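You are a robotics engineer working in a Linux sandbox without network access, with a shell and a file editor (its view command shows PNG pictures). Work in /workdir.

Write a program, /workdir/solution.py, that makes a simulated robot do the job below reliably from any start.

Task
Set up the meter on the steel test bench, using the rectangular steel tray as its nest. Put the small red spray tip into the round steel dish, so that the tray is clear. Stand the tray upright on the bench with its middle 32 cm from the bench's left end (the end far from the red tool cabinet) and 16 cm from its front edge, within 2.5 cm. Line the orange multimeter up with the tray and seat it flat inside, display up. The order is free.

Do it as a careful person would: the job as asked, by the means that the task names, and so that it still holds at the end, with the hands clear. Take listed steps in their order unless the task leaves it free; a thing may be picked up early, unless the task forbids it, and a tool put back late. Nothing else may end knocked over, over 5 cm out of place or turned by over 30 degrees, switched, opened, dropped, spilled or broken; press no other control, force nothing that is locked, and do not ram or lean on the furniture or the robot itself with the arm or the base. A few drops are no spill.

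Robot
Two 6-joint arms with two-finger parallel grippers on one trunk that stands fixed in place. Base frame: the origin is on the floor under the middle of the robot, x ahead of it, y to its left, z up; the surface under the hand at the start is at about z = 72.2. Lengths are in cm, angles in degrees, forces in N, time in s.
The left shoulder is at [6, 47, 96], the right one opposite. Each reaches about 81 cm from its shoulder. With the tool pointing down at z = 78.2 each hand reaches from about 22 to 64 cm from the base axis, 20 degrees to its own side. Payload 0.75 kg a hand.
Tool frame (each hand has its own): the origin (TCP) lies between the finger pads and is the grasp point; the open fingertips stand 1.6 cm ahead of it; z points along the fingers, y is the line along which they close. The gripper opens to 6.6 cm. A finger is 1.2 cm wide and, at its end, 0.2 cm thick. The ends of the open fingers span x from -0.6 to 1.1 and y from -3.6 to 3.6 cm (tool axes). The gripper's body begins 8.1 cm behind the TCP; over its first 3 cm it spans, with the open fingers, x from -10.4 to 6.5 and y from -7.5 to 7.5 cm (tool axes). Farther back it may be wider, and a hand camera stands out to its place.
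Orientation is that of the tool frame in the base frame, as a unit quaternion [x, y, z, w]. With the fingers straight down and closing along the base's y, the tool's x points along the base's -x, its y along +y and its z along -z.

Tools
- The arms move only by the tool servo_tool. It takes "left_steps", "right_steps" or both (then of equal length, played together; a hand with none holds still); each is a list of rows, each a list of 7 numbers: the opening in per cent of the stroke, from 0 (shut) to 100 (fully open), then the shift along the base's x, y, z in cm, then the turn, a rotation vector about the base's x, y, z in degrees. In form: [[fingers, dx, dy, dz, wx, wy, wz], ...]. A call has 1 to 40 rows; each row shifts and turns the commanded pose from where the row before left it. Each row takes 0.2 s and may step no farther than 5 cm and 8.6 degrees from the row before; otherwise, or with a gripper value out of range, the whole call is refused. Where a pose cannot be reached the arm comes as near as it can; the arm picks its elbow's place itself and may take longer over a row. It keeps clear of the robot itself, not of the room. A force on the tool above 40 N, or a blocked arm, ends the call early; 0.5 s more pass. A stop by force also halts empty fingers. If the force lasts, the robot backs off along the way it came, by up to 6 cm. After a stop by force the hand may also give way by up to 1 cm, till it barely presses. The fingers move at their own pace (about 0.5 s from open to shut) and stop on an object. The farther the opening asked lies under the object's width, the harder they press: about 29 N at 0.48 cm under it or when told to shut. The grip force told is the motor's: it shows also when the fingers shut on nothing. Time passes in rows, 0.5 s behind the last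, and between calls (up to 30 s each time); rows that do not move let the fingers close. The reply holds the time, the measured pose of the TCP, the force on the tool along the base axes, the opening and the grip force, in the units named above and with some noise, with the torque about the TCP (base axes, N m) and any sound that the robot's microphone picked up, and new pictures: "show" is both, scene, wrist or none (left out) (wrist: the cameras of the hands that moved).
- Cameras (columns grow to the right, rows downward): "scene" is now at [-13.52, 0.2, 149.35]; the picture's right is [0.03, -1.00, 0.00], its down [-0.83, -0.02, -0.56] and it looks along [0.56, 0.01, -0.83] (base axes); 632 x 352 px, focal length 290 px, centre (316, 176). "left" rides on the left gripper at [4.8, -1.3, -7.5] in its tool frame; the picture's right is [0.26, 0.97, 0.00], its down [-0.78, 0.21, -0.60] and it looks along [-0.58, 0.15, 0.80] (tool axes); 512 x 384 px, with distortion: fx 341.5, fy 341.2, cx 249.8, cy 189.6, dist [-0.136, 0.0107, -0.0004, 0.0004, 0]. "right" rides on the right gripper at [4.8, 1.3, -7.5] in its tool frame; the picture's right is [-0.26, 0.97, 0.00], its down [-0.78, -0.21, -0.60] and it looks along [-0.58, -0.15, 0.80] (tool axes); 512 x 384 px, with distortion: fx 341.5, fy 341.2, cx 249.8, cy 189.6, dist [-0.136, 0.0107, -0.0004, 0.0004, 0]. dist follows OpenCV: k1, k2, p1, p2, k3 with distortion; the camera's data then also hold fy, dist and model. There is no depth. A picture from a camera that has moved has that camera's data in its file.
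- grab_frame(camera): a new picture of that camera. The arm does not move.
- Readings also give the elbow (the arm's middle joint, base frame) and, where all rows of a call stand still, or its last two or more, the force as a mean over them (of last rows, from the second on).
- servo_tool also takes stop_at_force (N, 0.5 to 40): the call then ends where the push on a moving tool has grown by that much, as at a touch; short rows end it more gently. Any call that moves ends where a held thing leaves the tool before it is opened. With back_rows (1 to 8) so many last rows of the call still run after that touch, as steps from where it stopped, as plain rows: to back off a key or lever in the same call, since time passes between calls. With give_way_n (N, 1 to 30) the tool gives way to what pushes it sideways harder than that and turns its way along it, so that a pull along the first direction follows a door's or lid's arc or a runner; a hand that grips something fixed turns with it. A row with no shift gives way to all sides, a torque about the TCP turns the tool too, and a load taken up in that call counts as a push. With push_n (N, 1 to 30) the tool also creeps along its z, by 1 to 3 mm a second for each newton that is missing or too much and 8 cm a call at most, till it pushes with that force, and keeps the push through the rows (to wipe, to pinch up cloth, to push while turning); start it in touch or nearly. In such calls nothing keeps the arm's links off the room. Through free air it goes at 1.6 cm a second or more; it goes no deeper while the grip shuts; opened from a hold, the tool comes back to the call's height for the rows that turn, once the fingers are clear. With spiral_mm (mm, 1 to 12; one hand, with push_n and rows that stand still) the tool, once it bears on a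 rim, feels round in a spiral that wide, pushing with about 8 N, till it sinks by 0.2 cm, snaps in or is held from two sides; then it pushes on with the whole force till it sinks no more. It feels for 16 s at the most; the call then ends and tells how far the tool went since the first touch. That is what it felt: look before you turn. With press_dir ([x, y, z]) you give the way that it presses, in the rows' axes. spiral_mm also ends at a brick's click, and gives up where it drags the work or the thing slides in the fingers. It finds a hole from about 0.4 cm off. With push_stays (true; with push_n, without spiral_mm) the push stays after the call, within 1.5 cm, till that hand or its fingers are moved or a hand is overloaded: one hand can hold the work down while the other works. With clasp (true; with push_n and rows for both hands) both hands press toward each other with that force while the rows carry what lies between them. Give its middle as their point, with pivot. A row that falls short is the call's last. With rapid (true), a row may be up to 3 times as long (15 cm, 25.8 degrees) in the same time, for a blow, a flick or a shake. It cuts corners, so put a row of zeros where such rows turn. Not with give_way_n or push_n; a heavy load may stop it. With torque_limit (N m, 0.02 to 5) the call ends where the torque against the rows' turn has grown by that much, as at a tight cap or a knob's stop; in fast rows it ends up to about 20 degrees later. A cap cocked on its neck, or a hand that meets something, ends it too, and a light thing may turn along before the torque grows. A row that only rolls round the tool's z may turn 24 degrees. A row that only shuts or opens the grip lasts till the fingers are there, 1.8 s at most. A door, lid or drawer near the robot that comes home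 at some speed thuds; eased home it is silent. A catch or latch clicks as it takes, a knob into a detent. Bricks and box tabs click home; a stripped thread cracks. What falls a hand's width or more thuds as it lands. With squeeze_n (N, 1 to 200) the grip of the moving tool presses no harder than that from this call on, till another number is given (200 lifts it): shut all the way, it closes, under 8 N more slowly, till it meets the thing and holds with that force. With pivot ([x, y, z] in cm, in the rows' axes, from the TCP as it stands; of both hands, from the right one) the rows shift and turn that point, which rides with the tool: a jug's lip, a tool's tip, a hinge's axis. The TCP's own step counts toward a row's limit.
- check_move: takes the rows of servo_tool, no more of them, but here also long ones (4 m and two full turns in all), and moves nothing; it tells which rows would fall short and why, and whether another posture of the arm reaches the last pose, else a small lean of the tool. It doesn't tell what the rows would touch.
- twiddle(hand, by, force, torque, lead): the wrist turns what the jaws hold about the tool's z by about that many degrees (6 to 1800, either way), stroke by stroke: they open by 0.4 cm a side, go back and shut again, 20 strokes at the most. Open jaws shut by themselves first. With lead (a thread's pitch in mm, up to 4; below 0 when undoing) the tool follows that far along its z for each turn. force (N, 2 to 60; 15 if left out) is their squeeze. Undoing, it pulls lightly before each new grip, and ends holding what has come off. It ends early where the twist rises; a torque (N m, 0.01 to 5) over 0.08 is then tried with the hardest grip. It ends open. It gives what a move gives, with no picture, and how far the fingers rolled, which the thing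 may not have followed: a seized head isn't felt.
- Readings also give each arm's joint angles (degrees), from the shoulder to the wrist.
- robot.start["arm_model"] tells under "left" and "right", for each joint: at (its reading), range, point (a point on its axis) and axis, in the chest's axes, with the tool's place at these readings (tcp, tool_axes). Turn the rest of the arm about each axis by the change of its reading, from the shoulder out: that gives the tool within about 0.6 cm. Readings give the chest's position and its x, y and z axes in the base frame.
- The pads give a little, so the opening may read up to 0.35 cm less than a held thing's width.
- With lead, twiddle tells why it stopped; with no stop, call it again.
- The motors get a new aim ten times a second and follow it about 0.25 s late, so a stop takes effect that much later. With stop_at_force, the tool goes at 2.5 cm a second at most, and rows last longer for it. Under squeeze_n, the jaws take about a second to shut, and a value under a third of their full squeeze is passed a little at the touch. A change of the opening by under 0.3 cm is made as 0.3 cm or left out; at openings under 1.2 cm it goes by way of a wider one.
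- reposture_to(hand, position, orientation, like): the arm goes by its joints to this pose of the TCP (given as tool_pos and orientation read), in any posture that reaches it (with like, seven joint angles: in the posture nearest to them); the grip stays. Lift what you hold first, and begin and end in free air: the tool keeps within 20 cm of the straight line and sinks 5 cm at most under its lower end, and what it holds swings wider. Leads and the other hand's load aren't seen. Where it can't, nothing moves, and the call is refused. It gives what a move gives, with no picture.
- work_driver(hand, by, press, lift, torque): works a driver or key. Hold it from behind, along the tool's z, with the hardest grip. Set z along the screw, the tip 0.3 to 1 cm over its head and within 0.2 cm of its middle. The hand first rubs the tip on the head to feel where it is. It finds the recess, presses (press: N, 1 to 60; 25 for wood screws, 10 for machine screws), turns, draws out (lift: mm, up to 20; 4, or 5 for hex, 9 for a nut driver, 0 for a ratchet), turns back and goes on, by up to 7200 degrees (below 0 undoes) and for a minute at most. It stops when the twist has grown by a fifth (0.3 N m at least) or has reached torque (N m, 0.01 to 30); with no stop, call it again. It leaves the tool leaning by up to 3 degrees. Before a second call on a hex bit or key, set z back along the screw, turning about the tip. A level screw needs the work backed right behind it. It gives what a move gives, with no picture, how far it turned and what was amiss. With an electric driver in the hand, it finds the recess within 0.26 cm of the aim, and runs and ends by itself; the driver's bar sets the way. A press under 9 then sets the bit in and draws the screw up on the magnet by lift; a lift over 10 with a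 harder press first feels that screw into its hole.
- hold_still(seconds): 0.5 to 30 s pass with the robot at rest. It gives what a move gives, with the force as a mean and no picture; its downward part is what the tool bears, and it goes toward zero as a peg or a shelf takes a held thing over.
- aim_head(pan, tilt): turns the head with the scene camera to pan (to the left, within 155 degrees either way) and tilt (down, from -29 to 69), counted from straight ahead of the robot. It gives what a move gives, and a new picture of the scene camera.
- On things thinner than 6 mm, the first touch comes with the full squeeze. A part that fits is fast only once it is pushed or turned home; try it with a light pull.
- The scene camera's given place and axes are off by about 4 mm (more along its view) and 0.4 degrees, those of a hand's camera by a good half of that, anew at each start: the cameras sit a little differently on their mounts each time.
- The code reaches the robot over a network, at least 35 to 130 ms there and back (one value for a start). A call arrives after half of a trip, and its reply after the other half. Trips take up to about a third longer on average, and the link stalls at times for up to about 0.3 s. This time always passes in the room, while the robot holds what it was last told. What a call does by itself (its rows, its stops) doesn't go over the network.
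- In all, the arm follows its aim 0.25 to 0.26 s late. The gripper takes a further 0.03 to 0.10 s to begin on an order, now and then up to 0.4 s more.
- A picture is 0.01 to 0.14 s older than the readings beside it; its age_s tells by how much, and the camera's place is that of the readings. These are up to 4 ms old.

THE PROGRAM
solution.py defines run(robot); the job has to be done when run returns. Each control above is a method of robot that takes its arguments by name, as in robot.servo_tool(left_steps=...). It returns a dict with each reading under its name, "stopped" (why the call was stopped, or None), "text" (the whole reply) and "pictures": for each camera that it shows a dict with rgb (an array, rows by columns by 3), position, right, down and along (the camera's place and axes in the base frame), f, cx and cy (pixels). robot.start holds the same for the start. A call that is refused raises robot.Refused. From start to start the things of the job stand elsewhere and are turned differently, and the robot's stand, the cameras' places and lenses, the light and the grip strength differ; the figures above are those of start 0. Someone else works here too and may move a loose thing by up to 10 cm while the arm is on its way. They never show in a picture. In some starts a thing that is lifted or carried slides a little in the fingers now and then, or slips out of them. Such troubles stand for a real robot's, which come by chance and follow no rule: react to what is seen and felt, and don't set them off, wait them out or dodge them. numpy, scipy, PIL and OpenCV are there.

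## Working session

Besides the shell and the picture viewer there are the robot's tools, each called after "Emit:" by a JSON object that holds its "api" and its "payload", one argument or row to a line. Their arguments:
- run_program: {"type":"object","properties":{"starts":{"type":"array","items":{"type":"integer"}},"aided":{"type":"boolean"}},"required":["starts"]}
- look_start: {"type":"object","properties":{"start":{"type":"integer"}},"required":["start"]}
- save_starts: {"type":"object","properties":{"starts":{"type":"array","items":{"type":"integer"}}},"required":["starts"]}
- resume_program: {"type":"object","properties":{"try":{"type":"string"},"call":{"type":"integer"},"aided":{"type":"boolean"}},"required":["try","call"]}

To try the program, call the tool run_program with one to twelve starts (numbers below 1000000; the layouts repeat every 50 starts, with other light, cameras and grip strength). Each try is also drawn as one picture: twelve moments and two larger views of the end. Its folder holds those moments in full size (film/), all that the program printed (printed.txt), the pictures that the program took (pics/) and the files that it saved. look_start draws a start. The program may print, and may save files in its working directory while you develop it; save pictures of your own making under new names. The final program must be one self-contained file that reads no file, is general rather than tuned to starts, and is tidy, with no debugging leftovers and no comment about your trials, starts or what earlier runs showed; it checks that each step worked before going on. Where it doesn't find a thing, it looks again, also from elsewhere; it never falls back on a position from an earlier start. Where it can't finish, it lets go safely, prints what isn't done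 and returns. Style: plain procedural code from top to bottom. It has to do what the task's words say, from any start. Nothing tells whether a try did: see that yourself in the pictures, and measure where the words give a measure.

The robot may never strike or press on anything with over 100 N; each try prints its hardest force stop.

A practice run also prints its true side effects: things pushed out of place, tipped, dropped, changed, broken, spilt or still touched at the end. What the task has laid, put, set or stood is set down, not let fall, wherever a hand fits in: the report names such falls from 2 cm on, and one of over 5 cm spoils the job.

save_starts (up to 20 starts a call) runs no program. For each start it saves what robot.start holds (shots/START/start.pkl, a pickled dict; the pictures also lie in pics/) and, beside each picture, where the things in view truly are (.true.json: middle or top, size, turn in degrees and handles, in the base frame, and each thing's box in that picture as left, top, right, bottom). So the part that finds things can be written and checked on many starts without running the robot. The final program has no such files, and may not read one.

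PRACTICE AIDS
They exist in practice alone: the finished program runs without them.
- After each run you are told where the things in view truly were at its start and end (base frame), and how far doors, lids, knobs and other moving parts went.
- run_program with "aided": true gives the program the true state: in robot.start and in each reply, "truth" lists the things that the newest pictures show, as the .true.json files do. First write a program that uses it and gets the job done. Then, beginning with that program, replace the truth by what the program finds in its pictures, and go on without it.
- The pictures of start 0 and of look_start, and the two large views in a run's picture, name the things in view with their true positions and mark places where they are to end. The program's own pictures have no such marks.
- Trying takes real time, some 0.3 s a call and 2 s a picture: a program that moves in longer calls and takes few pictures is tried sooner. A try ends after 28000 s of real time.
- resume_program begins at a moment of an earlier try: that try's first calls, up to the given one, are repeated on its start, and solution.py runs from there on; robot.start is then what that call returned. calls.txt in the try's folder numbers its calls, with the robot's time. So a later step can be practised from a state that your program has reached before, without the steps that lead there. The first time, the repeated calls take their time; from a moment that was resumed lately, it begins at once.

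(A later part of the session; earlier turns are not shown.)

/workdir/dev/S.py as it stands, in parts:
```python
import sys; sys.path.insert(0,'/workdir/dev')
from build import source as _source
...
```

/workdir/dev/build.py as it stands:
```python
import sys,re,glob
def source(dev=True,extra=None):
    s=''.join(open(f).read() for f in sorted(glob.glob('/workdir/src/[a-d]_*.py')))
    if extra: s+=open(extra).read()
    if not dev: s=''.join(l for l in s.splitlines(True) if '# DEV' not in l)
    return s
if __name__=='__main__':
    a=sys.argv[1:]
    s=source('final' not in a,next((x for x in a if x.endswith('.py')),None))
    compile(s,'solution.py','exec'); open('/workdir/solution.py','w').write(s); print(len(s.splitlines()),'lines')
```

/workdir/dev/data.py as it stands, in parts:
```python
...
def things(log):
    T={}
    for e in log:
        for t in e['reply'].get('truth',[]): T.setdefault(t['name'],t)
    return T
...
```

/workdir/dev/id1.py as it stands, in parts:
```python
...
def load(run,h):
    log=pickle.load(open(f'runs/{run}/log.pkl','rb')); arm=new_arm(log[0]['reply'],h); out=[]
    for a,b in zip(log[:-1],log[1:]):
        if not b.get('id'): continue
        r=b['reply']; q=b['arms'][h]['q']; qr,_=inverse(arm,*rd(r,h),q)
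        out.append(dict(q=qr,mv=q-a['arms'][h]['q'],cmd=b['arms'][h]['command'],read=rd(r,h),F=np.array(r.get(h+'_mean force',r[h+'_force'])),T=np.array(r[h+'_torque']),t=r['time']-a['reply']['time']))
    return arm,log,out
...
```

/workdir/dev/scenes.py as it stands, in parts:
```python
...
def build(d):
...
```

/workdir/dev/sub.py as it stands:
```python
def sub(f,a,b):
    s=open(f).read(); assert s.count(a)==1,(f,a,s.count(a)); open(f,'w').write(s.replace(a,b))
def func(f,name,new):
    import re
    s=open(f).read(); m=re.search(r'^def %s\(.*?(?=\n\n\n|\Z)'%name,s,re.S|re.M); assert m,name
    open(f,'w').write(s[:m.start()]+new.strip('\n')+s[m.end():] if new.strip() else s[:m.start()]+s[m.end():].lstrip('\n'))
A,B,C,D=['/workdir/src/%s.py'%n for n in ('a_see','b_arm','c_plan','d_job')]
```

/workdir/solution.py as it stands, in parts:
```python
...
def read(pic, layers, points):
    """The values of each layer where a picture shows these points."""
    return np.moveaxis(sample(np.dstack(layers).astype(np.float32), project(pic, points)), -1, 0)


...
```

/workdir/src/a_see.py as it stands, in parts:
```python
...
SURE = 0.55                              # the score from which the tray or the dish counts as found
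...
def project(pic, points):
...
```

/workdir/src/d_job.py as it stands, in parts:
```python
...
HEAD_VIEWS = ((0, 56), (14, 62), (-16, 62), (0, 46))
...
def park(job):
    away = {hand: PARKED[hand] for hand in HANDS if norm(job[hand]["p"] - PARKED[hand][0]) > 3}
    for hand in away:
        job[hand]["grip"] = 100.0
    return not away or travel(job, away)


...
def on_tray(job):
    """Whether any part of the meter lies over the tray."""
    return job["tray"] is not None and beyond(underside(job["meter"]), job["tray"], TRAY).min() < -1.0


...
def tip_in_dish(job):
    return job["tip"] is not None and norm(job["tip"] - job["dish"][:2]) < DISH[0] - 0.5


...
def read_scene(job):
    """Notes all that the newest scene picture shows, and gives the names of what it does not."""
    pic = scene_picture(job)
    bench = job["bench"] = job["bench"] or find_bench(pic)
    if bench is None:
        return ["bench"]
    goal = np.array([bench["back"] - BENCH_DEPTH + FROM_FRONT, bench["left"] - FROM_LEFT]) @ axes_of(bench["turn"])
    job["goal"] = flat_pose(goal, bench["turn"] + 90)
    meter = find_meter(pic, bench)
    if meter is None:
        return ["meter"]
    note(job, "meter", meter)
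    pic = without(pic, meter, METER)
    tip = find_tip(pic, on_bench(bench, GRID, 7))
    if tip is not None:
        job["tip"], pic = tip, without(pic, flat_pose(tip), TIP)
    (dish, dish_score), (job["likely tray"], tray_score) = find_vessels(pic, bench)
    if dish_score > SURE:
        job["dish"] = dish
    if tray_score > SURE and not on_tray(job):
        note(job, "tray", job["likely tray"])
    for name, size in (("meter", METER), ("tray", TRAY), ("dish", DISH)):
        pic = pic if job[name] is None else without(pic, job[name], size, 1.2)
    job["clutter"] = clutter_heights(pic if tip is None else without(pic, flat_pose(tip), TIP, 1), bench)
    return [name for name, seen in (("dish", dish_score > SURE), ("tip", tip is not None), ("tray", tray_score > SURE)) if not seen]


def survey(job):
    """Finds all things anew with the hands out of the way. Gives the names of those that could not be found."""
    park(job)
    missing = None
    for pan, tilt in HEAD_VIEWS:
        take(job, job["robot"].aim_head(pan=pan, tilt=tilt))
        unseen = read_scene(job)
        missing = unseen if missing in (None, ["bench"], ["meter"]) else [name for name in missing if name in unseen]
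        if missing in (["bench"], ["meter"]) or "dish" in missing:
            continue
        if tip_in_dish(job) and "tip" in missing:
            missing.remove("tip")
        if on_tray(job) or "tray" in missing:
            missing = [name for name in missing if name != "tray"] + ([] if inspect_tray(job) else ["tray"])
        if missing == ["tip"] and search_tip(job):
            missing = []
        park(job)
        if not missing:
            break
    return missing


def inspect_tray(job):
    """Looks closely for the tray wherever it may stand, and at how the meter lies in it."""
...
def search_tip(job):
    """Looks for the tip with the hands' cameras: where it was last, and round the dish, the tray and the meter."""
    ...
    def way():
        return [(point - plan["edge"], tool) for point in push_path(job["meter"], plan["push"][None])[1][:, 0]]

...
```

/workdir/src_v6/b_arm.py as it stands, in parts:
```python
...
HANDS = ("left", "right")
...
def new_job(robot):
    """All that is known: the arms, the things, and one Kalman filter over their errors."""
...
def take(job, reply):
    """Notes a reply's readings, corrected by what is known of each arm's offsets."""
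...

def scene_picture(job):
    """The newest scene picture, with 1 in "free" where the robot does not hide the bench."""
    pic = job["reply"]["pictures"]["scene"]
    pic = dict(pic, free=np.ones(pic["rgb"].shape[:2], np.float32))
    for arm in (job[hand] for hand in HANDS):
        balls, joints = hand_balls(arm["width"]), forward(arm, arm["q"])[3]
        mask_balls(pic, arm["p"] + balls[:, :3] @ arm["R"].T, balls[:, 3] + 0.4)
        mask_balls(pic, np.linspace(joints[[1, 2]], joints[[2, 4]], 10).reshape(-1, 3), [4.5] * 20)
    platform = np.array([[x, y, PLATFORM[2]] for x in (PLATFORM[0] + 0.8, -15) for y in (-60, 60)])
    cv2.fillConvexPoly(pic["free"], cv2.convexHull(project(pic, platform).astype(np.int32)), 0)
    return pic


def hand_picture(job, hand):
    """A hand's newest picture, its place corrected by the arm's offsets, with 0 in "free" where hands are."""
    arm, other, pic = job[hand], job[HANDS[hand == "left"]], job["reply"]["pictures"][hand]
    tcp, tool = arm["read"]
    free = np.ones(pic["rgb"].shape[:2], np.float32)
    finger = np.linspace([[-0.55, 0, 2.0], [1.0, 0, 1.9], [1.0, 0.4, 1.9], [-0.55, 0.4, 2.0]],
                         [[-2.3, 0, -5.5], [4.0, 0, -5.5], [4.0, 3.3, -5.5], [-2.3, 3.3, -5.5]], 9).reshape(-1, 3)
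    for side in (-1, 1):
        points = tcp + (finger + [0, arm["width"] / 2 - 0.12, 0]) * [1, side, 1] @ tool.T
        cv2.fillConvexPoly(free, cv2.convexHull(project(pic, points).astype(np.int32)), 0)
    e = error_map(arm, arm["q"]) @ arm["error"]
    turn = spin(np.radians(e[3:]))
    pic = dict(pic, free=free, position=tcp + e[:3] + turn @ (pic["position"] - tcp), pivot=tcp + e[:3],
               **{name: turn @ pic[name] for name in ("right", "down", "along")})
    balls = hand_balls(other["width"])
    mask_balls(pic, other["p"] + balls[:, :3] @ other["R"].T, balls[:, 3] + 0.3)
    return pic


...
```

```bash
cd /workdir; cat > /tmp/e4.py <<'EOF'
import sys; sys.path.insert(0,'/workdir/dev')
from sub import *
sub(B,'''def scene_picture(job):
    """The newest scene picture, with 1 in "free" where the robot does not hide the bench."""
    pic = job["reply"]["pictures"]["scene"]
''','''def picture(job, camera):
    """A camera's picture from the newest reply, or else a fresh one."""
    if camera not in job["reply"].get("pictures", {}):
        take(job, job["robot"].grab_frame(camera=camera))
    return job["reply"]["pictures"][camera]


def scene_picture(job):
    """The newest scene picture, with 1 in "free" where the robot does not hide the bench."""
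    pic = picture(job, "scene")
''')
sub(B,'''job[HANDS[hand == "left"]], job["reply"]["pictures"][hand]''','''job[HANDS[hand == "left"]], picture(job, hand)''')
sub(D,'''"""Notes all that the newest scene picture shows, and gives the names of what it does not."""''','''"""Notes all that the newest scene picture shows, and gives the names of these things."""''')
sub(D,'''        return ["bench"]
''','''        return set()
''')
sub(D,'''        return ["meter"]
''','''        return {"bench"}
''')
sub(D,'''    return [name for name, seen in (("dish", dish_score > SURE), ("tip", tip is not None), ("tray", tray_score > SURE)) if not seen]''',
'''    seen = {"bench": True, "meter": True, "dish": dish_score > SURE, "tip": tip is not None, "tray": tray_score > SURE}
    return {name for name in seen if seen[name]}''')
func(D,'survey','''
def survey(job):
    """Finds all things anew with the hands out of the way. Gives the names of those that could not be found."""
    park(job)
    missing = {"bench", "meter", "dish", "tray", "tip"}
    for pan, tilt in HEAD_VIEWS:
        take(job, job["robot"].aim_head(pan=pan, tilt=tilt))
        missing -= read_scene(job)
        if missing - {"tray", "tip"}:
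            continue
        if on_tray(job) or "tray" in missing:
            missing = missing - {"tray"} if inspect_tray(job) else missing | {"tray"}
        if tip_in_dish(job) or missing == {"tip"} and search_tip(job):
            missing -= {"tip"}
        park(job)
        if not missing:
            break
    return sorted(missing)
''')
EOF
python3 /tmp/e4.py
cat > dev/ex22.py <<'EOF'

def run(robot):
    job = new_job(robot)
    r = robot.grab_frame(camera="left")
    print(sorted(r.keys()), list(r["pictures"]), r["stopped"])
    r = robot.servo_tool(left_steps=[[100,0,0,0,0,0,0]], show="none")
    print(sorted(r.keys()), r["pictures"])
    take(job, r)
    print(hand_picture(job, "right")["position"], scene_picture(job)["position"], list(job["reply"]["pictures"]))
EOF
python3 dev/build.py dev/ex22.py
```

```text
1457 lines
```

Emit:
{"api": "run_program", "payload": {
  "starts": [200],
  "aided": true
}}

```text
start 200: the program crashed; ended at 1 s after 3 calls; force stops 0; side effects: none; picture: runs/040_start200/film.png
truly, at the start (base frame, cm): red spray tip middle [38.6, 22.0, 74.0], turned -90.0 degrees; parts dish top [53.3, 2.8, 73.6], turned -103.0 degrees; steel drip tray middle [38.6, 22.0, 73.9], turned -90.0 degrees; the steel test bench top [37.0, 15.0, 72.2], turned -90.0 degrees; orange multimeter middle [27.4, -6.4, 75.0], turned 5.0 degrees; drip tray top [38.6, 22.0, 72.6], turned -90.0 degrees; steel parts dish middle [53.3, 2.8, 74.3], turned -103.0 degrees
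truly, at the end (base frame, cm): red spray tip middle [38.6, 22.0, 74.0], turned -90.0 degrees; parts dish top [53.3, 2.8, 73.6], turned -103.0 degrees; steel drip tray middle [38.6, 22.0, 73.9], turned -90.0 degrees; the steel test bench top [37.0, 15.0, 72.2], turned -90.0 degrees; orange multimeter middle [27.4, -6.4, 75.0], turned 5.0 degrees; drip tray top [38.6, 22.0, 72.6], turned -90.0 degrees; steel parts dish middle [53.3, 2.8, 74.3], turned -103.0 degrees
['pictures', 'stopped', 'taken', 'text', 'truth'] ['left'] None
['chest axes', 'chest position', 'head pan, tilt', "left joints allow a turn about the tool's z of", 'left_elbow', 'left_force', 'left_grasp_force', 'left_gripper_width', 'left_joint angles', 'left_mean force', 'left_orientation', 'left_tool_pos', 'left_torque', 'pictures', 'right_elbow', 'right_force', 'right_grasp_force', 'right_gripper_width', 'right_joint angles', 'right_mean force', 'right_orientation', 'right_tool_pos', 'right_torque', 'stopped', 'text', 'time', 'truth'] {}
Traceback (most recent call last):
  File "solution.py", line 1457, in run
    print(hand_picture(job, "right")["position"], scene_picture(job)["position"], list(job["reply"]["pictures"]))
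          ~~~~~~~~~~~~^^^^^^^^^^^^^^
  File "solution.py", line 648, in hand_picture
    arm, other, pic = job[hand], job[HANDS[hand == "left"]], picture(job, hand)
                                                             ~~~~~~~^^^^^^^^^^^
  File "solution.py", line 629, in picture
    take(job, job["robot"].grab_frame(camera=camera))
    ~~~~^^^^^^^^^^^^^^^^^^^^^^^^^^^^^^^^^^^^^^^^^^^^^
  File "solution.py", line 527, in take
    arm["read"] = np.array(reply[hand + "_tool_pos"]), Rot.from_quat(reply[hand + "_orientation"]).as_matrix()
                           ~~~~~^^^^^^^^^^^^^^^^^^^^
KeyError: 'left_tool_pos'
```

View /workdir/runs/039_start201/film.png

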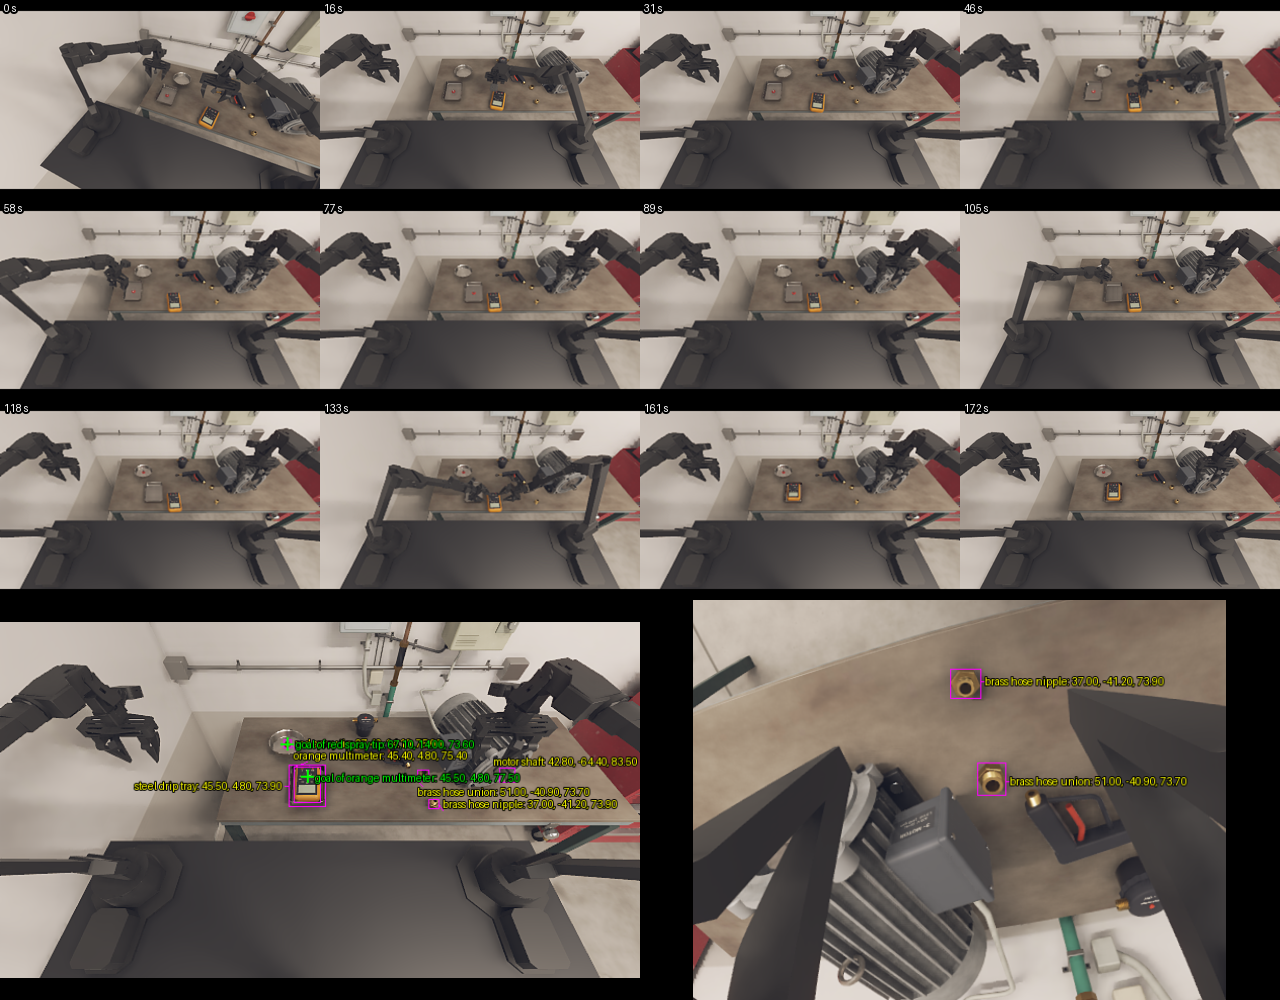

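```bash
cd /workdir; cat > /tmp/e5.py <<'EOF'
import sys; sys.path.insert(0,'/workdir/dev')
from sub import *
func(B,'picture','''
def picture(job, camera):
    """A camera's picture from the newest reply, or else a fresh one."""
    pictures = job["reply"]["pictures"]
    if camera not in pictures:
        pictures.update(job["robot"].grab_frame(camera=camera)["pictures"])
    return pictures[camera]
''')
EOF
python3 /tmp/e5.py; python3 dev/build.py dev/ex22.py
cat > /tmp/v.py <<'EOF'
import pickle, numpy as np, cv2, sys
sys.path.insert(0,'/workdir/dev')
import build
exec(build.source())
L=pickle.load(open('/workdir/runs/039_start201/log.pkl','rb'))
pic=[e['reply']['pictures']['scene'] for e in L if 'scene' in e['reply']['pictures']][-1]
im=cv2.resize(np.ascontiguousarray(pic['rgb'][...,::-1]),None,fx=4,fy=4,interpolation=cv2.INTER_CUBIC)
def dots(P,c):
    for p in project(pic,np.array(P,float)): cv2.circle(im,(int(p[0]*4+1.5),int(p[1]*4+1.5)),2,c,-1)
dots([[31,y,72.2] for y in range(-40,38,3)],(0,255,0))
dots([[x,37,72.2] for x in range(31,90,3)],(0,255,0))
dots([[47,5,72.2+4.65]],(255,0,255))
cv2.imwrite('/workdir/viz/goalcheck.png',im[280:900,760:1900])
EOF
python3 /tmp/v.py
```

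```text
1458 lines
```

Emit:
{"api": "run_program", "payload": {
  "starts": [200],
  "aided": true
}}

```text
start 200: the program ran to its end; ended at 1 s after 4 calls; force stops 0; side effects: none; picture: runs/041_start200/film.png
truly, at the start (base frame, cm): red spray tip middle [38.6, 22.0, 74.0], turned -90.0 degrees; parts dish top [53.3, 2.8, 73.6], turned -103.0 degrees; steel drip tray middle [38.6, 22.0, 73.9], turned -90.0 degrees; the steel test bench top [37.0, 15.0, 72.2], turned -90.0 degrees; orange multimeter middle [27.4, -6.4, 75.0], turned 5.0 degrees; drip tray top [38.6, 22.0, 72.6], turned -90.0 degrees; steel parts dish middle [53.3, 2.8, 74.3], turned -103.0 degrees
truly, at the end (base frame, cm): red spray tip middle [38.6, 22.0, 74.0], turned -90.0 degrees; parts dish top [53.3, 2.8, 73.6], turned -103.0 degrees; steel drip tray middle [38.6, 22.0, 73.9], turned -90.0 degrees; the steel test bench top [37.0, 15.0, 72.2], turned -90.0 degrees; orange multimeter middle [27.4, -6.4, 75.0], turned 5.0 degrees; drip tray top [38.6, 22.0, 72.6], turned -90.0 degrees; steel parts dish middle [53.3, 2.8, 74.3], turned -103.0 degrees
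['pictures', 'stopped', 'taken', 'text', 'truth'] ['left'] None
['chest axes', 'chest position', 'head pan, tilt', "left joints allow a turn about the tool's z of", 'left_elbow', 'left_force', 'left_grasp_force', 'left_gripper_width', 'left_joint angles', 'left_mean force', 'left_orientation', 'left_tool_pos', 'left_torque', 'pictures', 'right_elbow', 'right_force', 'right_grasp_force', 'right_gripper_width', 'right_joint angles', 'right_mean force', 'right_orientation', 'right_tool_pos', 'right_torque', 'stopped', 'text', 'time', 'truth'] {}
[ 24.24  -0.57 111.12] [-13.35   0.08 149.55] ['right', 'scene']
```

View /workdir/viz/goalcheck.png

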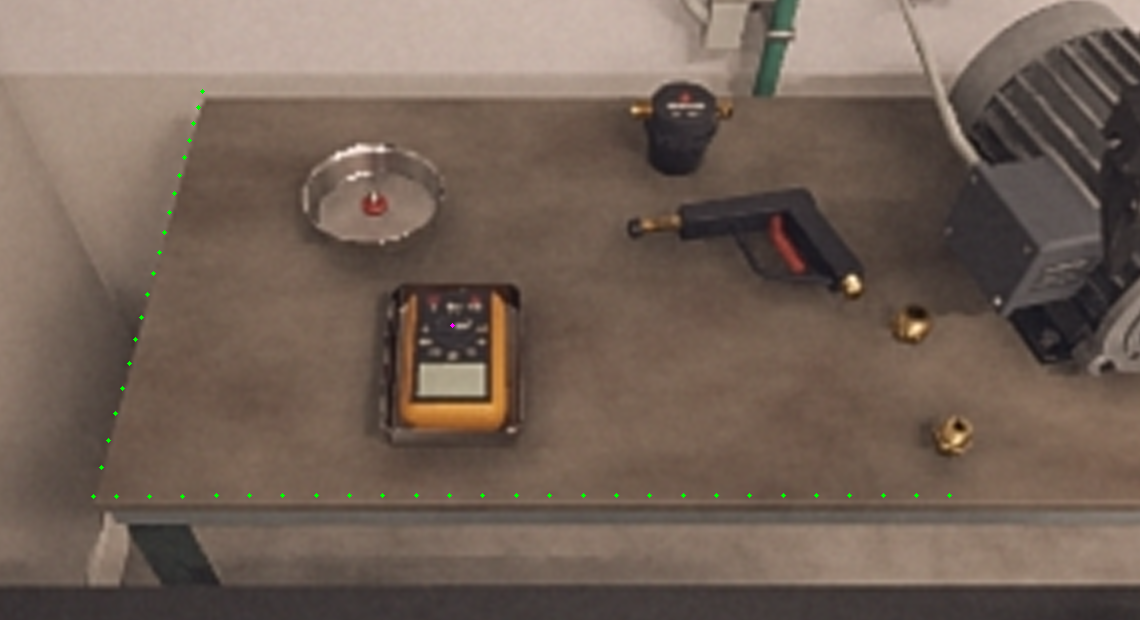

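```bash
cd /workdir; cat > dev/g1.py <<'EOF'
import pickle, glob, numpy as np, sys
rows=[]
for f in sorted(glob.glob('/workdir/runs/0[23]*/log.pkl')):
    try: L=pickle.load(open(f,'rb'))
    except Exception: continue
    if not L: continue
    b=[t for e in L for t in e['reply'].get('truth',[]) if 'test bench' in t['name']]
    if not b: continue
    top=np.array(b[0].get('centre') or b[0].get('top'))[:2]; goal=top-5
    last=None
    for e in L:
        t=[t for t in e['reply'].get('truth',[]) if t['name']=='steel drip tray']
        if t: last=np.array(t[0]['centre'][:2])
    j=L[-1]['job']
    if j.get('goal') is None or j.get('tray') is None or last is None: continue
    g=j['goal'][:2]; tr=j['tray'][:2]
    if np.linalg.norm(tr-g)>3: continue
    rows.append((f.split('/')[-2],*goal,*(last-goal),*(tr-g),*((g-goal)-(tr-last))))
seen={}
for r in rows: seen[r[0].split('start')[1]]=r
A=np.array([r[1:] for r in seen.values()])
print(len(A))
np.set_printoptions(precision=2,suppress=True)
print('true err mean',A[:,2:4].mean(0),'sd',A[:,2:4].std(0),'max',np.abs(A[:,2:4]).max(0))
print('believed err mean',A[:,4:6].mean(0),'sd',A[:,4:6].std(0))
print('percept err mean',A[:,6:8].mean(0),'sd',A[:,6:8].std(0),'max',np.abs(A[:,6:8]).max(0))
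for r in sorted(seen.values(),key=lambda r:-np.hypot(r[3],r[4]))[:10]: print(r[0],np.array(r[1:]))
EOF
python3 dev/g1.py; ls shots | wc -l
```

```text
60
true err mean [0.14 0.02] sd [0.58 0.57] max [1.6 2.6]
believed err mean [0.13 0.05] sd [0.3  0.52]
percept err mean [ 0.01 -0.03] sd [0.54 0.73] max [1.42 2.81]
034_start100 [32.   10.   -0.4   2.6   0.12  0.13 -0.52  2.47]
026_start18 [42.    5.    1.6   0.5   0.33 -0.46  1.27  0.96]
038_start119 [37.    5.    0.7  -1.5   0.92 -0.47 -0.22 -1.03]
039_start201 [47.    5.   -1.5  -0.2  -0.08  0.37 -1.42 -0.57]
030_start22 [37.   15.   -1.1  -1.    0.06 -0.09 -1.16 -0.91]
038_start116 [37.   10.   -1.    1.1  -0.99  1.26 -0.01 -0.16]
035_start102 [32.   10.    1.4  -0.2   0.45 -0.31  0.95  0.11]
038_start111 [37.    5.   -0.4  -1.3   0.34  0.36 -0.74 -1.66]
025_start9 [42.    5.    1.    0.6   0.7   0.35  0.3   0.25]
039_start217 [32.    5.    0.9   0.7   0.12  0.07  0.78  0.63]
70
```

```bash
cd /workdir; python3 dev/build.py final; python3 - <<'EOF'
import ast,re,collections
s=open('/workdir/solution.py').read()
t=ast.parse(s)
names=collections.Counter(n.id for n in ast.walk(t) if isinstance(n,ast.Name) and isinstance(n.ctx,ast.Load))
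for n in t.body:
    if isinstance(n,ast.FunctionDef):
        if names[n.name]==0: print('unused func',n.name)
        loads={x.id for x in ast.walk(n) if isinstance(x,ast.Name) and isinstance(x.ctx,ast.Load)}
        for x in ast.walk(n):
            if isinstance(x,ast.Name) and isinstance(x.ctx,ast.Store) and x.id not in loads and x.id!='_': print('unused local',n.name,x.id)
            if isinstance(x,ast.arg) and x.arg not in loads: print('unused arg',n.name,x.arg)
    if isinstance(n,ast.Assign):
        for x in ast.walk(n):
            if isinstance(x,ast.Name) and isinstance(x.ctx,ast.Store) and names[x.id]==0: print('unused const',x.id)
L=s.splitlines()
print(len(L),'DEV' in s, [i+1 for i,l in enumerate(L) if 'print(' in l])
for i,l in enumerate(L):
    if len(l)>120: print(i+1,len(l),l.strip()[:70])
print(re.findall(r'\n{4,}',s))
EOF
tail -25 solution.py
```

```text
1414 lines
unused local hand_cost x
unused func run
1414 False [556, 1414]
252 126 layers = np.dstack([blur(orangeness(pic), max(0.5, 0.25 * scale)), log
258 132 contrast = np.clip(g[1] / (g[2] + 0.01) - f[1] / (f[2] + 0.01), -1, 1.
261 141 return r[0] / (0.7 * r[2] + 0.3 * len(ring)) + 0.5 * contrast + 2 * st
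270 134 return best_fit([fit_edges(pic, edges, brighter, respond, pose, guess,
274 122 """Fits the tray or the dish near a guess in a hand's picture, by its 
371 126 """The dish's likeliest pose in a scene picture, and its score: a brig
374 123 probes = np.vstack([ring * (DISH[0] + d) + UP * DISH[2] for d in (-0.3
379 122 value = np.clip((rim - outside) / 0.1, -1, 1) + np.clip(floor / 0.4, -
389 122 pairs = [(dish, find_tray(without(pic, dish[0], DISH), bench)), (find_
394 122 """Where in a region of the grid the tip lies, or None: a small round 
443 124 job = {"robot": robot, "doubt": np.diag(np.r_[OFFSETS, OFFSETS, np.one
597 123 return move(job, {hand: [raised(job[hand]["p"], job[hand]["R"]), raise
603 124 finger = [[0.2, 0.1, 1.2, 0.6], [0.3, 0.3, 0, 0.9], [0.5, 0.6, -1.7, 1
659 124 if name == "tray" and known is not None and norm(pose[:2] - known[:2])
681 128 fit = fit_meter(pic, known, spread, pic["pivot"]) if name == "meter" e
770 129 costs = hand_cost(job, hand, places, tools, room(job)) + np.abs(option
818 126 poses = np.array([goal - [back, aside, 0, 0, 0, 0] for back in np.aran
845 121 """The pushes that can be made on a meter at this pose: for each its c
850 124 tools = np.array([[aim(meter[3] + side + 180 + turn, lean) for side in
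853 130 costs = np.array([hand_cost(job, hand, points[[0, 1, 3, 5]] - edge, to
860 129 return [{"cost": 0.4 + 0.5 * risks[k], "end": path[-1, k], "push": pus
875 123 for _, spent, first, pose in plans if spent + 0.4 < best[0] for option
916 122 options = [(spot, toward + turn, lean) for spot in spots for turn in r
918 125 costs += [0.05 * norm(spot - spots[0]) + 0.002 * abs(turned - toward) 
958 125 return travel(job, {hand: plan_view(job, hand, at_height(xy[:2], heigh
1002 124 """Notes the meter's pose, with its height and tilt, from these hands'
1105 126 and travel(job, {hand: wall_pose(job["tray"], *grip, 4)}, "wrist") and
1196 128 done = set_grip(job, hand, 0) and move(job, {hand: way()[:1]}, step=1.
1344 131 way = [raised(job["meter"], OVER_RIM), raised(pose, OVER_RIM)] * int(o
['\n\n\n\n\n']
        return carry_meter(job, unseat if seated(job) or not tip_in_dish(job) else seat)
    target = staging_place(job)
    now, best = seat_effort(job, np.array([job["meter"], target]))
    push = plan_push(job, target) if now > best + 0.2 else None
    if push is not None:
        return push_meter(job, push)
    if tray_off(job) > 0.9 or abs(wrap(job["tray"][3] - job["goal"][3], 180)) > 8:
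        return move_tray(job, job["goal"])
    if not tip_in_dish(job):
        return move_tip(job)
    return carry_meter(job, seat)




def run(robot):
    job, failures = new_job(robot), 0
    for step in range(MOST_STEPS + 1):
        missing = survey(job)
        left = ["the %s was not found" % name for name in missing] or undone(job)
        if missing or not left or step == MOST_STEPS or failures == MOST_FAILURES:
            break
        failures = 0 if next_step(job) else failures + 1
    park(job)
    print("Not done: " + "; ".join(left) if left else "Done.")
```

```bash
cd /workdir; cat > dev/g2.py <<'EOF'
import pickle, glob, numpy as np
done={}
for f in sorted(glob.glob('/workdir/runs/0[23]*/log.pkl')):
    run=f.split('/')[-2]
    try: L=pickle.load(open(f,'rb'))
    except Exception: continue
    last={}; ev=[]
    for i,e in enumerate(L):
        for t in e['reply'].get('truth',[]):
            n=t['name']
            if n in ('orange multimeter','steel drip tray','steel parts dish','red spray tip'):
                p=np.array(t['centre'])
                if n in last and np.linalg.norm(p[:2]-last[n][0][:2])>1.5:
                    lo=min(min(L[k]['reply']['left_tool_pos'][2],L[k]['reply']['right_tool_pos'][2]) for k in range(last[n][1],i+1))
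                    if lo>80.5 or n=='steel parts dish': ev.append('%s #%d %s'%(n.split()[-1],i,(p-last[n][0]).round(1)))
                last[n]=(p,i)
    done[run.split('start')[1]]=ev
print(len(done))
for k,v in done.items():
    if v: print(k,v)
EOF
python3 dev/g2.py
```

```text
60
0 ['multimeter #60 [ 0.4  4.4 -0.1]', 'multimeter #61 [0.7 4.5 0. ]', 'multimeter #62 [0.3 4.4 0. ]', 'multimeter #63 [0.4 4.5 0.3]']
13 ['multimeter #36 [1.1 3.4 0.1]', 'multimeter #37 [0.6 3.2 0. ]', 'multimeter #38 [0.6 3.1 0. ]', 'multimeter #39 [ 0.7  3.3 -0.1]', 'multimeter #40 [0.7 3.3 0. ]', 'multimeter #41 [ 0.7  3.2 -0.1]', 'multimeter #42 [0.9 3.3 0.1]']
2 ['multimeter #52 [-0.2  3.3  0.1]', 'multimeter #53 [-0.2  3.4 -0.1]', 'multimeter #54 [-0.4  3.1 -0.1]', 'multimeter #55 [-0.1  3.3  0.1]', 'multimeter #56 [-0.3  3.3 -0.2]', 'multimeter #57 [-0.3  3.2  0.1]']
22 ['multimeter #52 [0.3 4.6 0.1]', 'multimeter #53 [0.2 4.2 0.1]', 'multimeter #54 [0.1 4.3 0.3]', 'multimeter #55 [0.3 4.4 0.1]']
26 ['multimeter #68 [ 1.7  3.8 -0.1]', 'multimeter #69 [1.7 3.6 0. ]', 'multimeter #70 [ 1.7  3.7 -0.1]', 'multimeter #71 [1.5 3.7 0.1]']
7 ['multimeter #52 [0.7 3.8 0.2]', 'multimeter #53 [ 0.4  4.3 -0.1]', 'multimeter #54 [0.5 4.1 0.3]', 'multimeter #55 [ 0.5  4.  -0.1]', 'multimeter #56 [0.8 3.9 0. ]']
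1 ['multimeter #95 [2.3 3.6 0.1]', 'multimeter #96 [ 2.2  3.4 -0.4]', 'multimeter #97 [2.1 3.4 0.1]', 'multimeter #98 [2.3 3.6 0. ]', 'multimeter #99 [0.7 1.6 0.3]']
12 ['multimeter #59 [1.9 3.3 0. ]', 'multimeter #60 [1.7 3.5 0. ]', 'multimeter #61 [1.9 3.3 0.1]', 'multimeter #62 [1.7 3.5 0.1]']
17 ['multimeter #73 [ 0.5  4.5 -0.2]', 'multimeter #74 [ 0.3  3.6 -0.2]', 'multimeter #75 [ 0.3  3.9 -0.1]', 'multimeter #76 [ 0.3  4.  -0.1]']
3 ['multimeter #4 [-2.9  7.   0. ]', 'multimeter #64 [1.8 3.7 0.2]', 'multimeter #65 [ 1.5  4.1 -0.1]', 'multimeter #66 [1.7 3.8 0. ]', 'multimeter #67 [ 1.5  3.8 -0.1]', 'multimeter #68 [1.7 3.9 0. ]']
4 ['multimeter #4 [ 0.2 -8.6  0. ]', 'multimeter #80 [1.6 4.3 0.1]', 'multimeter #81 [ 1.4  4.3 -0.2]', 'multimeter #82 [ 1.4  4.3 -0.2]', 'multimeter #83 [1.5 4.4 0. ]']
5 ['multimeter #4 [-2.4 -6.1  0. ]', 'multimeter #80 [1.2 4.  0. ]', 'multimeter #81 [ 1.1  3.8 -0.3]', 'multimeter #82 [ 1.1  3.7 -0.1]', 'multimeter #83 [1.3 3.9 0.2]']
6 ['multimeter #62 [0.3 4.1 0.1]', 'multimeter #63 [ 0.   3.9 -0.1]', 'multimeter #64 [ 0.   4.  -0.2]', 'multimeter #65 [ 0.   4.1 -0.1]']
9 ['multimeter #52 [1.9 3.3 0. ]', 'multimeter #53 [1.9 3.3 0. ]', 'multimeter #54 [1.9 3.4 0. ]', 'multimeter #55 [1.7 3.3 0. ]', 'multimeter #56 [2.  3.3 0. ]']
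18 ['multimeter #52 [ 2.2  3.8 -0.2]', 'multimeter #53 [1.9 4.  0.2]', 'multimeter #54 [2.  3.9 0. ]', 'multimeter #55 [ 2.2  3.9 -0.1]']
28 ['multimeter #68 [ 1.7  3.7 -0.1]', 'multimeter #69 [1.5 3.3 0.1]', 'multimeter #70 [ 1.6  3.4 -0.2]', 'multimeter #71 [1.2 3.6 0. ]', 'multimeter #72 [ 1.6  3.3 -0.1]']
51 ['multimeter #44 [ 2.6  3.9 -0.3]', 'multimeter #45 [ 2.1  3.6 -0.3]', 'multimeter #46 [2.4 3.5 0. ]', 'multimeter #47 [2.1 3.6 0.1]']
58 ['multimeter #44 [ 2.   4.3 -0.1]', 'multimeter #45 [2.  4.1 0. ]', 'multimeter #46 [1.9 4.2 0. ]', 'multimeter #47 [1.9 4.2 0. ]']
60 ['multimeter #44 [0.8 4.6 0.1]', 'multimeter #45 [0.4 4.3 0. ]', 'multimeter #46 [0.5 4.4 0. ]', 'multimeter #47 [0.3 4.3 0.1]']
61 ['multimeter #60 [ 1.7  4.  -0.1]', 'multimeter #61 [1.5 4.  0.1]', 'multimeter #62 [1.6 3.8 0. ]', 'multimeter #63 [1.6 3.9 0.1]']
64 ['multimeter #60 [ 1.9  3.8 -0.1]', 'multimeter #61 [1.5 3.9 0.1]', 'multimeter #62 [1.7 3.8 0. ]', 'multimeter #63 [1.6 3.7 0.2]', 'multimeter #64 [ 1.4  3.8 -0.2]']
65 ['multimeter #52 [1.6 4.1 0. ]', 'multimeter #53 [1.5 3.8 0. ]', 'multimeter #54 [1.4 4.  0. ]', 'multimeter #55 [ 1.3  3.9 -0.1]', 'multimeter #56 [1.4 3.8 0. ]']
66 ['multimeter #60 [1.3 3.9 0.2]', 'multimeter #61 [ 1.1  3.6 -0.1]', 'multimeter #62 [1.3 3.8 0. ]', 'multimeter #63 [1.2 3.6 0. ]', 'multimeter #64 [1.2 3.8 0. ]']
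69 ['multimeter #60 [1.7 4.  0.1]', 'multimeter #61 [ 1.4  4.  -0.1]', 'multimeter #62 [ 1.5  4.  -0.1]', 'multimeter #63 [ 1.4  4.1 -0.1]']
70 ['multimeter #36 [1.8 3.9 0. ]', 'multimeter #37 [1.3 3.8 0.2]', 'multimeter #38 [ 1.6  3.7 -0.1]', 'multimeter #39 [1.5 3.7 0. ]']
71 ['multimeter #52 [1.9 3.6 0. ]', 'multimeter #53 [ 1.5  3.9 -0.1]', 'multimeter #54 [1.8 3.6 0. ]', 'multimeter #55 [1.6 3.6 0. ]']
73 ['multimeter #4 [ 5.1 -6.1  0. ]', 'multimeter #56 [1.7 3.5 0. ]', 'multimeter #57 [1.3 3.6 0. ]', 'multimeter #58 [ 1.4  3.7 -0.1]', 'multimeter #59 [ 1.5  3.4 -0.1]', 'multimeter #60 [1.6 3.6 0.1]']
74 ['multimeter #59 [2.3 3.7 0.2]', 'multimeter #60 [2.2 3.5 0. ]', 'multimeter #61 [2.2 3.5 0. ]', 'multimeter #62 [2.2 3.4 0.1]']
100 ['multimeter #60 [-0.5  4.   0. ]', 'multimeter #61 [-0.7  3.9  0. ]', 'multimeter #62 [-0.7  3.7  0. ]', 'multimeter #63 [-0.6  4.   0.1]', 'multimeter #64 [-0.8  3.8 -0.1]', 'multimeter #83 [ 0.5 -3.9  0.1]', 'multimeter #84 [ 0.4 -3.7  0. ]', 'multimeter #85 [ 0.5 -4.  -0.2]', 'multimeter #86 [ 0.8 -3.8 -0.1]', 'multimeter #112 [-0.4  4.6  0.1]', 'multimeter #113 [-0.4  4.2  0.2]', 'multimeter #114 [-0.9  4.7 -0.1]', 'multimeter #115 [-0.6  4.5  0.1]']
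101 ['multimeter #44 [2.4 4.2 0.1]', 'multimeter #45 [ 2.1  4.1 -0.2]', 'multimeter #46 [2.3 3.9 0. ]', 'multimeter #47 [ 2.1  3.9 -0.1]']
109 ['multimeter #44 [2.5 3.9 0.1]', 'multimeter #45 [ 2.4  3.8 -0.1]', 'multimeter #46 [2.3 3.9 0.2]', 'multimeter #47 [2.5 3.9 0. ]']
118 ['multimeter #44 [2. 4. 0.]', 'multimeter #45 [2.  4.  0.1]', 'multimeter #46 [1.7 4.1 0.1]', 'multimeter #47 [1.9 4.1 0. ]']
102 ['multimeter #52 [0.6 3.9 0.3]', 'multimeter #53 [ 0.5  3.6 -0.1]', 'multimeter #54 [0.4 3.7 0.3]', 'multimeter #55 [0.3 3.7 0. ]', 'multimeter #56 [0.6 3.7 0. ]']
103 ['multimeter #52 [1.2 3.7 0.1]', 'multimeter #53 [1.  3.6 0. ]', 'multimeter #54 [ 0.7  3.8 -0.1]', 'multimeter #55 [1.  3.8 0. ]', 'multimeter #56 [0.8 3.6 0. ]']
104 ['multimeter #60 [1.7 3.7 0.1]', 'multimeter #61 [ 1.2  3.9 -0.1]', 'multimeter #62 [1.4 3.8 0.1]', 'multimeter #63 [ 1.2  3.9 -0.2]']
105 ['multimeter #68 [ 1.7  4.3 -0.1]', 'multimeter #69 [ 1.7  4.2 -0.1]', 'multimeter #70 [1.8 3.9 0.1]', 'multimeter #71 [ 1.4  4.1 -0.1]']
106 ['multimeter #60 [ 1.1  4.3 -0.1]', 'multimeter #61 [0.9 4.  0.2]', 'multimeter #62 [ 0.8  4.2 -0.1]', 'multimeter #63 [0.9 4.2 0. ]']
107 ['multimeter #52 [0.4 3.6 0.1]', 'multimeter #53 [0.  3.8 0. ]', 'multimeter #54 [ 0.   3.8 -0.2]', 'multimeter #55 [0.3 3.7 0.1]', 'multimeter #56 [ 0.   3.6 -0.2]']
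112 ['multimeter #60 [2.2 3.7 0. ]', 'multimeter #61 [2.4 3.6 0. ]', 'multimeter #62 [2.2 3.7 0. ]', 'multimeter #63 [ 2.4  3.7 -0.1]']
113 ['multimeter #4 [ 1.8 -6.   0. ]', 'multimeter #48 [1.1 4.1 0. ]', 'multimeter #49 [0.8 3.5 0. ]', 'multimeter #50 [0.8 3.8 0. ]', 'multimeter #51 [0.7 3.7 0.1]', 'multimeter #52 [ 0.7  3.7 -0.1]']
124 ['multimeter #51 [2.7 3.9 0. ]', 'multimeter #52 [ 2.4  3.7 -0.1]', 'multimeter #53 [ 2.5  3.7 -0.1]', 'multimeter #54 [ 2.5  3.7 -0.1]']
151 ['multimeter #44 [ 2.7  3.8 -0.1]', 'multimeter #45 [ 2.4  3.8 -0.4]', 'multimeter #46 [2.5 3.6 0. ]', 'multimeter #47 [2.5 3.5 0.1]']
110 ['multimeter #44 [ 0.   4.8 -0.1]', 'multimeter #45 [-0.3  4.3  0.2]', 'multimeter #46 [-0.3  4.5  0.1]', 'multimeter #47 [-0.2  4.5 -0.1]', 'multimeter #48 [ 0.  -2.9 -0.1]', 'multimeter #65 [-0.5  2.7 -0.3]']
111 ['multimeter #4 [ 2.9 -5.4  0. ]', 'multimeter #5 [ 0.9 -1.6  0. ]', 'multimeter #64 [ 1.8  4.  -0.1]', 'multimeter #65 [1.7 3.7 0.1]', 'multimeter #66 [1.5 3.7 0.1]', 'multimeter #67 [1.6 3.8 0.1]', 'multimeter #68 [ 0.4 -2.9  0. ]']
114 ['multimeter #52 [0.4 4.7 0.2]', 'multimeter #53 [0.2 4.5 0. ]', 'multimeter #54 [0.3 4.6 0.1]', 'multimeter #55 [0.1 4.7 0. ]', 'multimeter #56 [ 2.  -0.2  0.3]', 'multimeter #73 [-3.3 -0.4  0. ]']
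115 ['multimeter #52 [1.7 3.9 0. ]', 'multimeter #53 [1.4 3.9 0.1]', 'multimeter #54 [1.4 3.7 0. ]', 'multimeter #55 [1.5 3.9 0. ]', 'multimeter #56 [1.3 3.9 0. ]', 'multimeter #58 [ 1.7  0.1 -0.2]', 'multimeter #75 [-2.9 -0.4 -0.5]']
116 ['multimeter #60 [1.2 3.8 0. ]', 'multimeter #61 [0.9 4.  0.1]', 'multimeter #62 [1.1 3.8 0.3]', 'multimeter #63 [ 1.1  3.8 -0.2]', 'multimeter #64 [1.  3.8 0.2]', 'multimeter #65 [2.  0.1 0.1]', 'multimeter #134 [-4.6  1.2 -1.4]']
119 ['multimeter #4 [-4.  -4.7  0. ]', 'multimeter #64 [1.6 3.7 0.2]', 'multimeter #65 [ 1.8  4.  -0.2]', 'multimeter #66 [1.4 4.  0. ]', 'multimeter #67 [ 1.6  3.9 -0.2]', 'multimeter #68 [ 0.  -2.6  0.2]', 'multimeter #85 [ 0.   2.7 -0.7]']
200 ['multimeter #60 [1.1 4.5 0. ]', 'multimeter #61 [ 0.7  4.5 -0.1]', 'multimeter #62 [0.9 4.4 0. ]', 'multimeter #63 [ 0.9  4.5 -0.1]']
201 ['multimeter #55 [2.3 3.8 0.2]', 'multimeter #56 [ 2.1  3.6 -0.1]', 'multimeter #57 [2.2 3.6 0. ]', 'multimeter #58 [2.1 3.7 0.1]']
208 ['multimeter #44 [1.9 4.2 0. ]', 'multimeter #45 [1.9 4.1 0.1]', 'multimeter #46 [ 1.6  4.1 -0.1]', 'multimeter #47 [1.9 4.1 0. ]']
217 ['multimeter #60 [1.  4.2 0. ]', 'multimeter #61 [0.8 3.8 0. ]', 'multimeter #62 [0.9 3.9 0. ]', 'multimeter #63 [0.9 3.8 0. ]']
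220 ['multimeter #36 [1.7 4.  0. ]', 'multimeter #37 [1.7 3.7 0. ]', 'multimeter #38 [ 1.6  3.8 -0.1]', 'multimeter #39 [1.6 3.8 0. ]']
221 ['multimeter #52 [1.8 3.8 0.1]', 'multimeter #53 [1.3 3.7 0.1]', 'multimeter #54 [ 1.4  3.9 -0.1]', 'multimeter #55 [ 1.5  3.6 -0.1]']
222 ['multimeter #44 [0.7 4.3 0. ]', 'multimeter #45 [0.6 4.1 0. ]', 'multimeter #46 [ 0.5  4.2 -0.1]', 'multimeter #47 [ 0.5  4.2 -0.1]']
223 ['multimeter #44 [0.7 4.  0.3]', 'multimeter #45 [0.6 4.  0. ]', 'multimeter #46 [0.5 4.  0.2]', 'multimeter #47 [0.4 4.  0. ]']
225 ['multimeter #36 [1.8 4.1 0.1]', 'multimeter #37 [1.5 3.7 0. ]', 'multimeter #38 [ 1.5  4.  -0.1]', 'multimeter #39 [1.7 3.8 0.1]']
226 ['multimeter #60 [ 1.3  4.3 -0.1]', 'multimeter #61 [0.9 4.1 0.1]', 'multimeter #62 [1.2 4.1 0.1]', 'multimeter #63 [ 0.9  4.3 -0.1]']
227 ['multimeter #44 [1.1 3.9 0. ]', 'multimeter #45 [0.9 3.5 0. ]', 'multimeter #46 [1.  3.7 0. ]', 'multimeter #47 [ 0.9  3.8 -0.1]', 'multimeter #48 [0.9 3.5 0. ]']
228 ['multimeter #68 [2.5 3.5 0.1]', 'multimeter #69 [2.2 3.3 0. ]', 'multimeter #70 [ 2.2  3.3 -0.1]', 'multimeter #71 [ 2.3  3.4 -0.1]']
```

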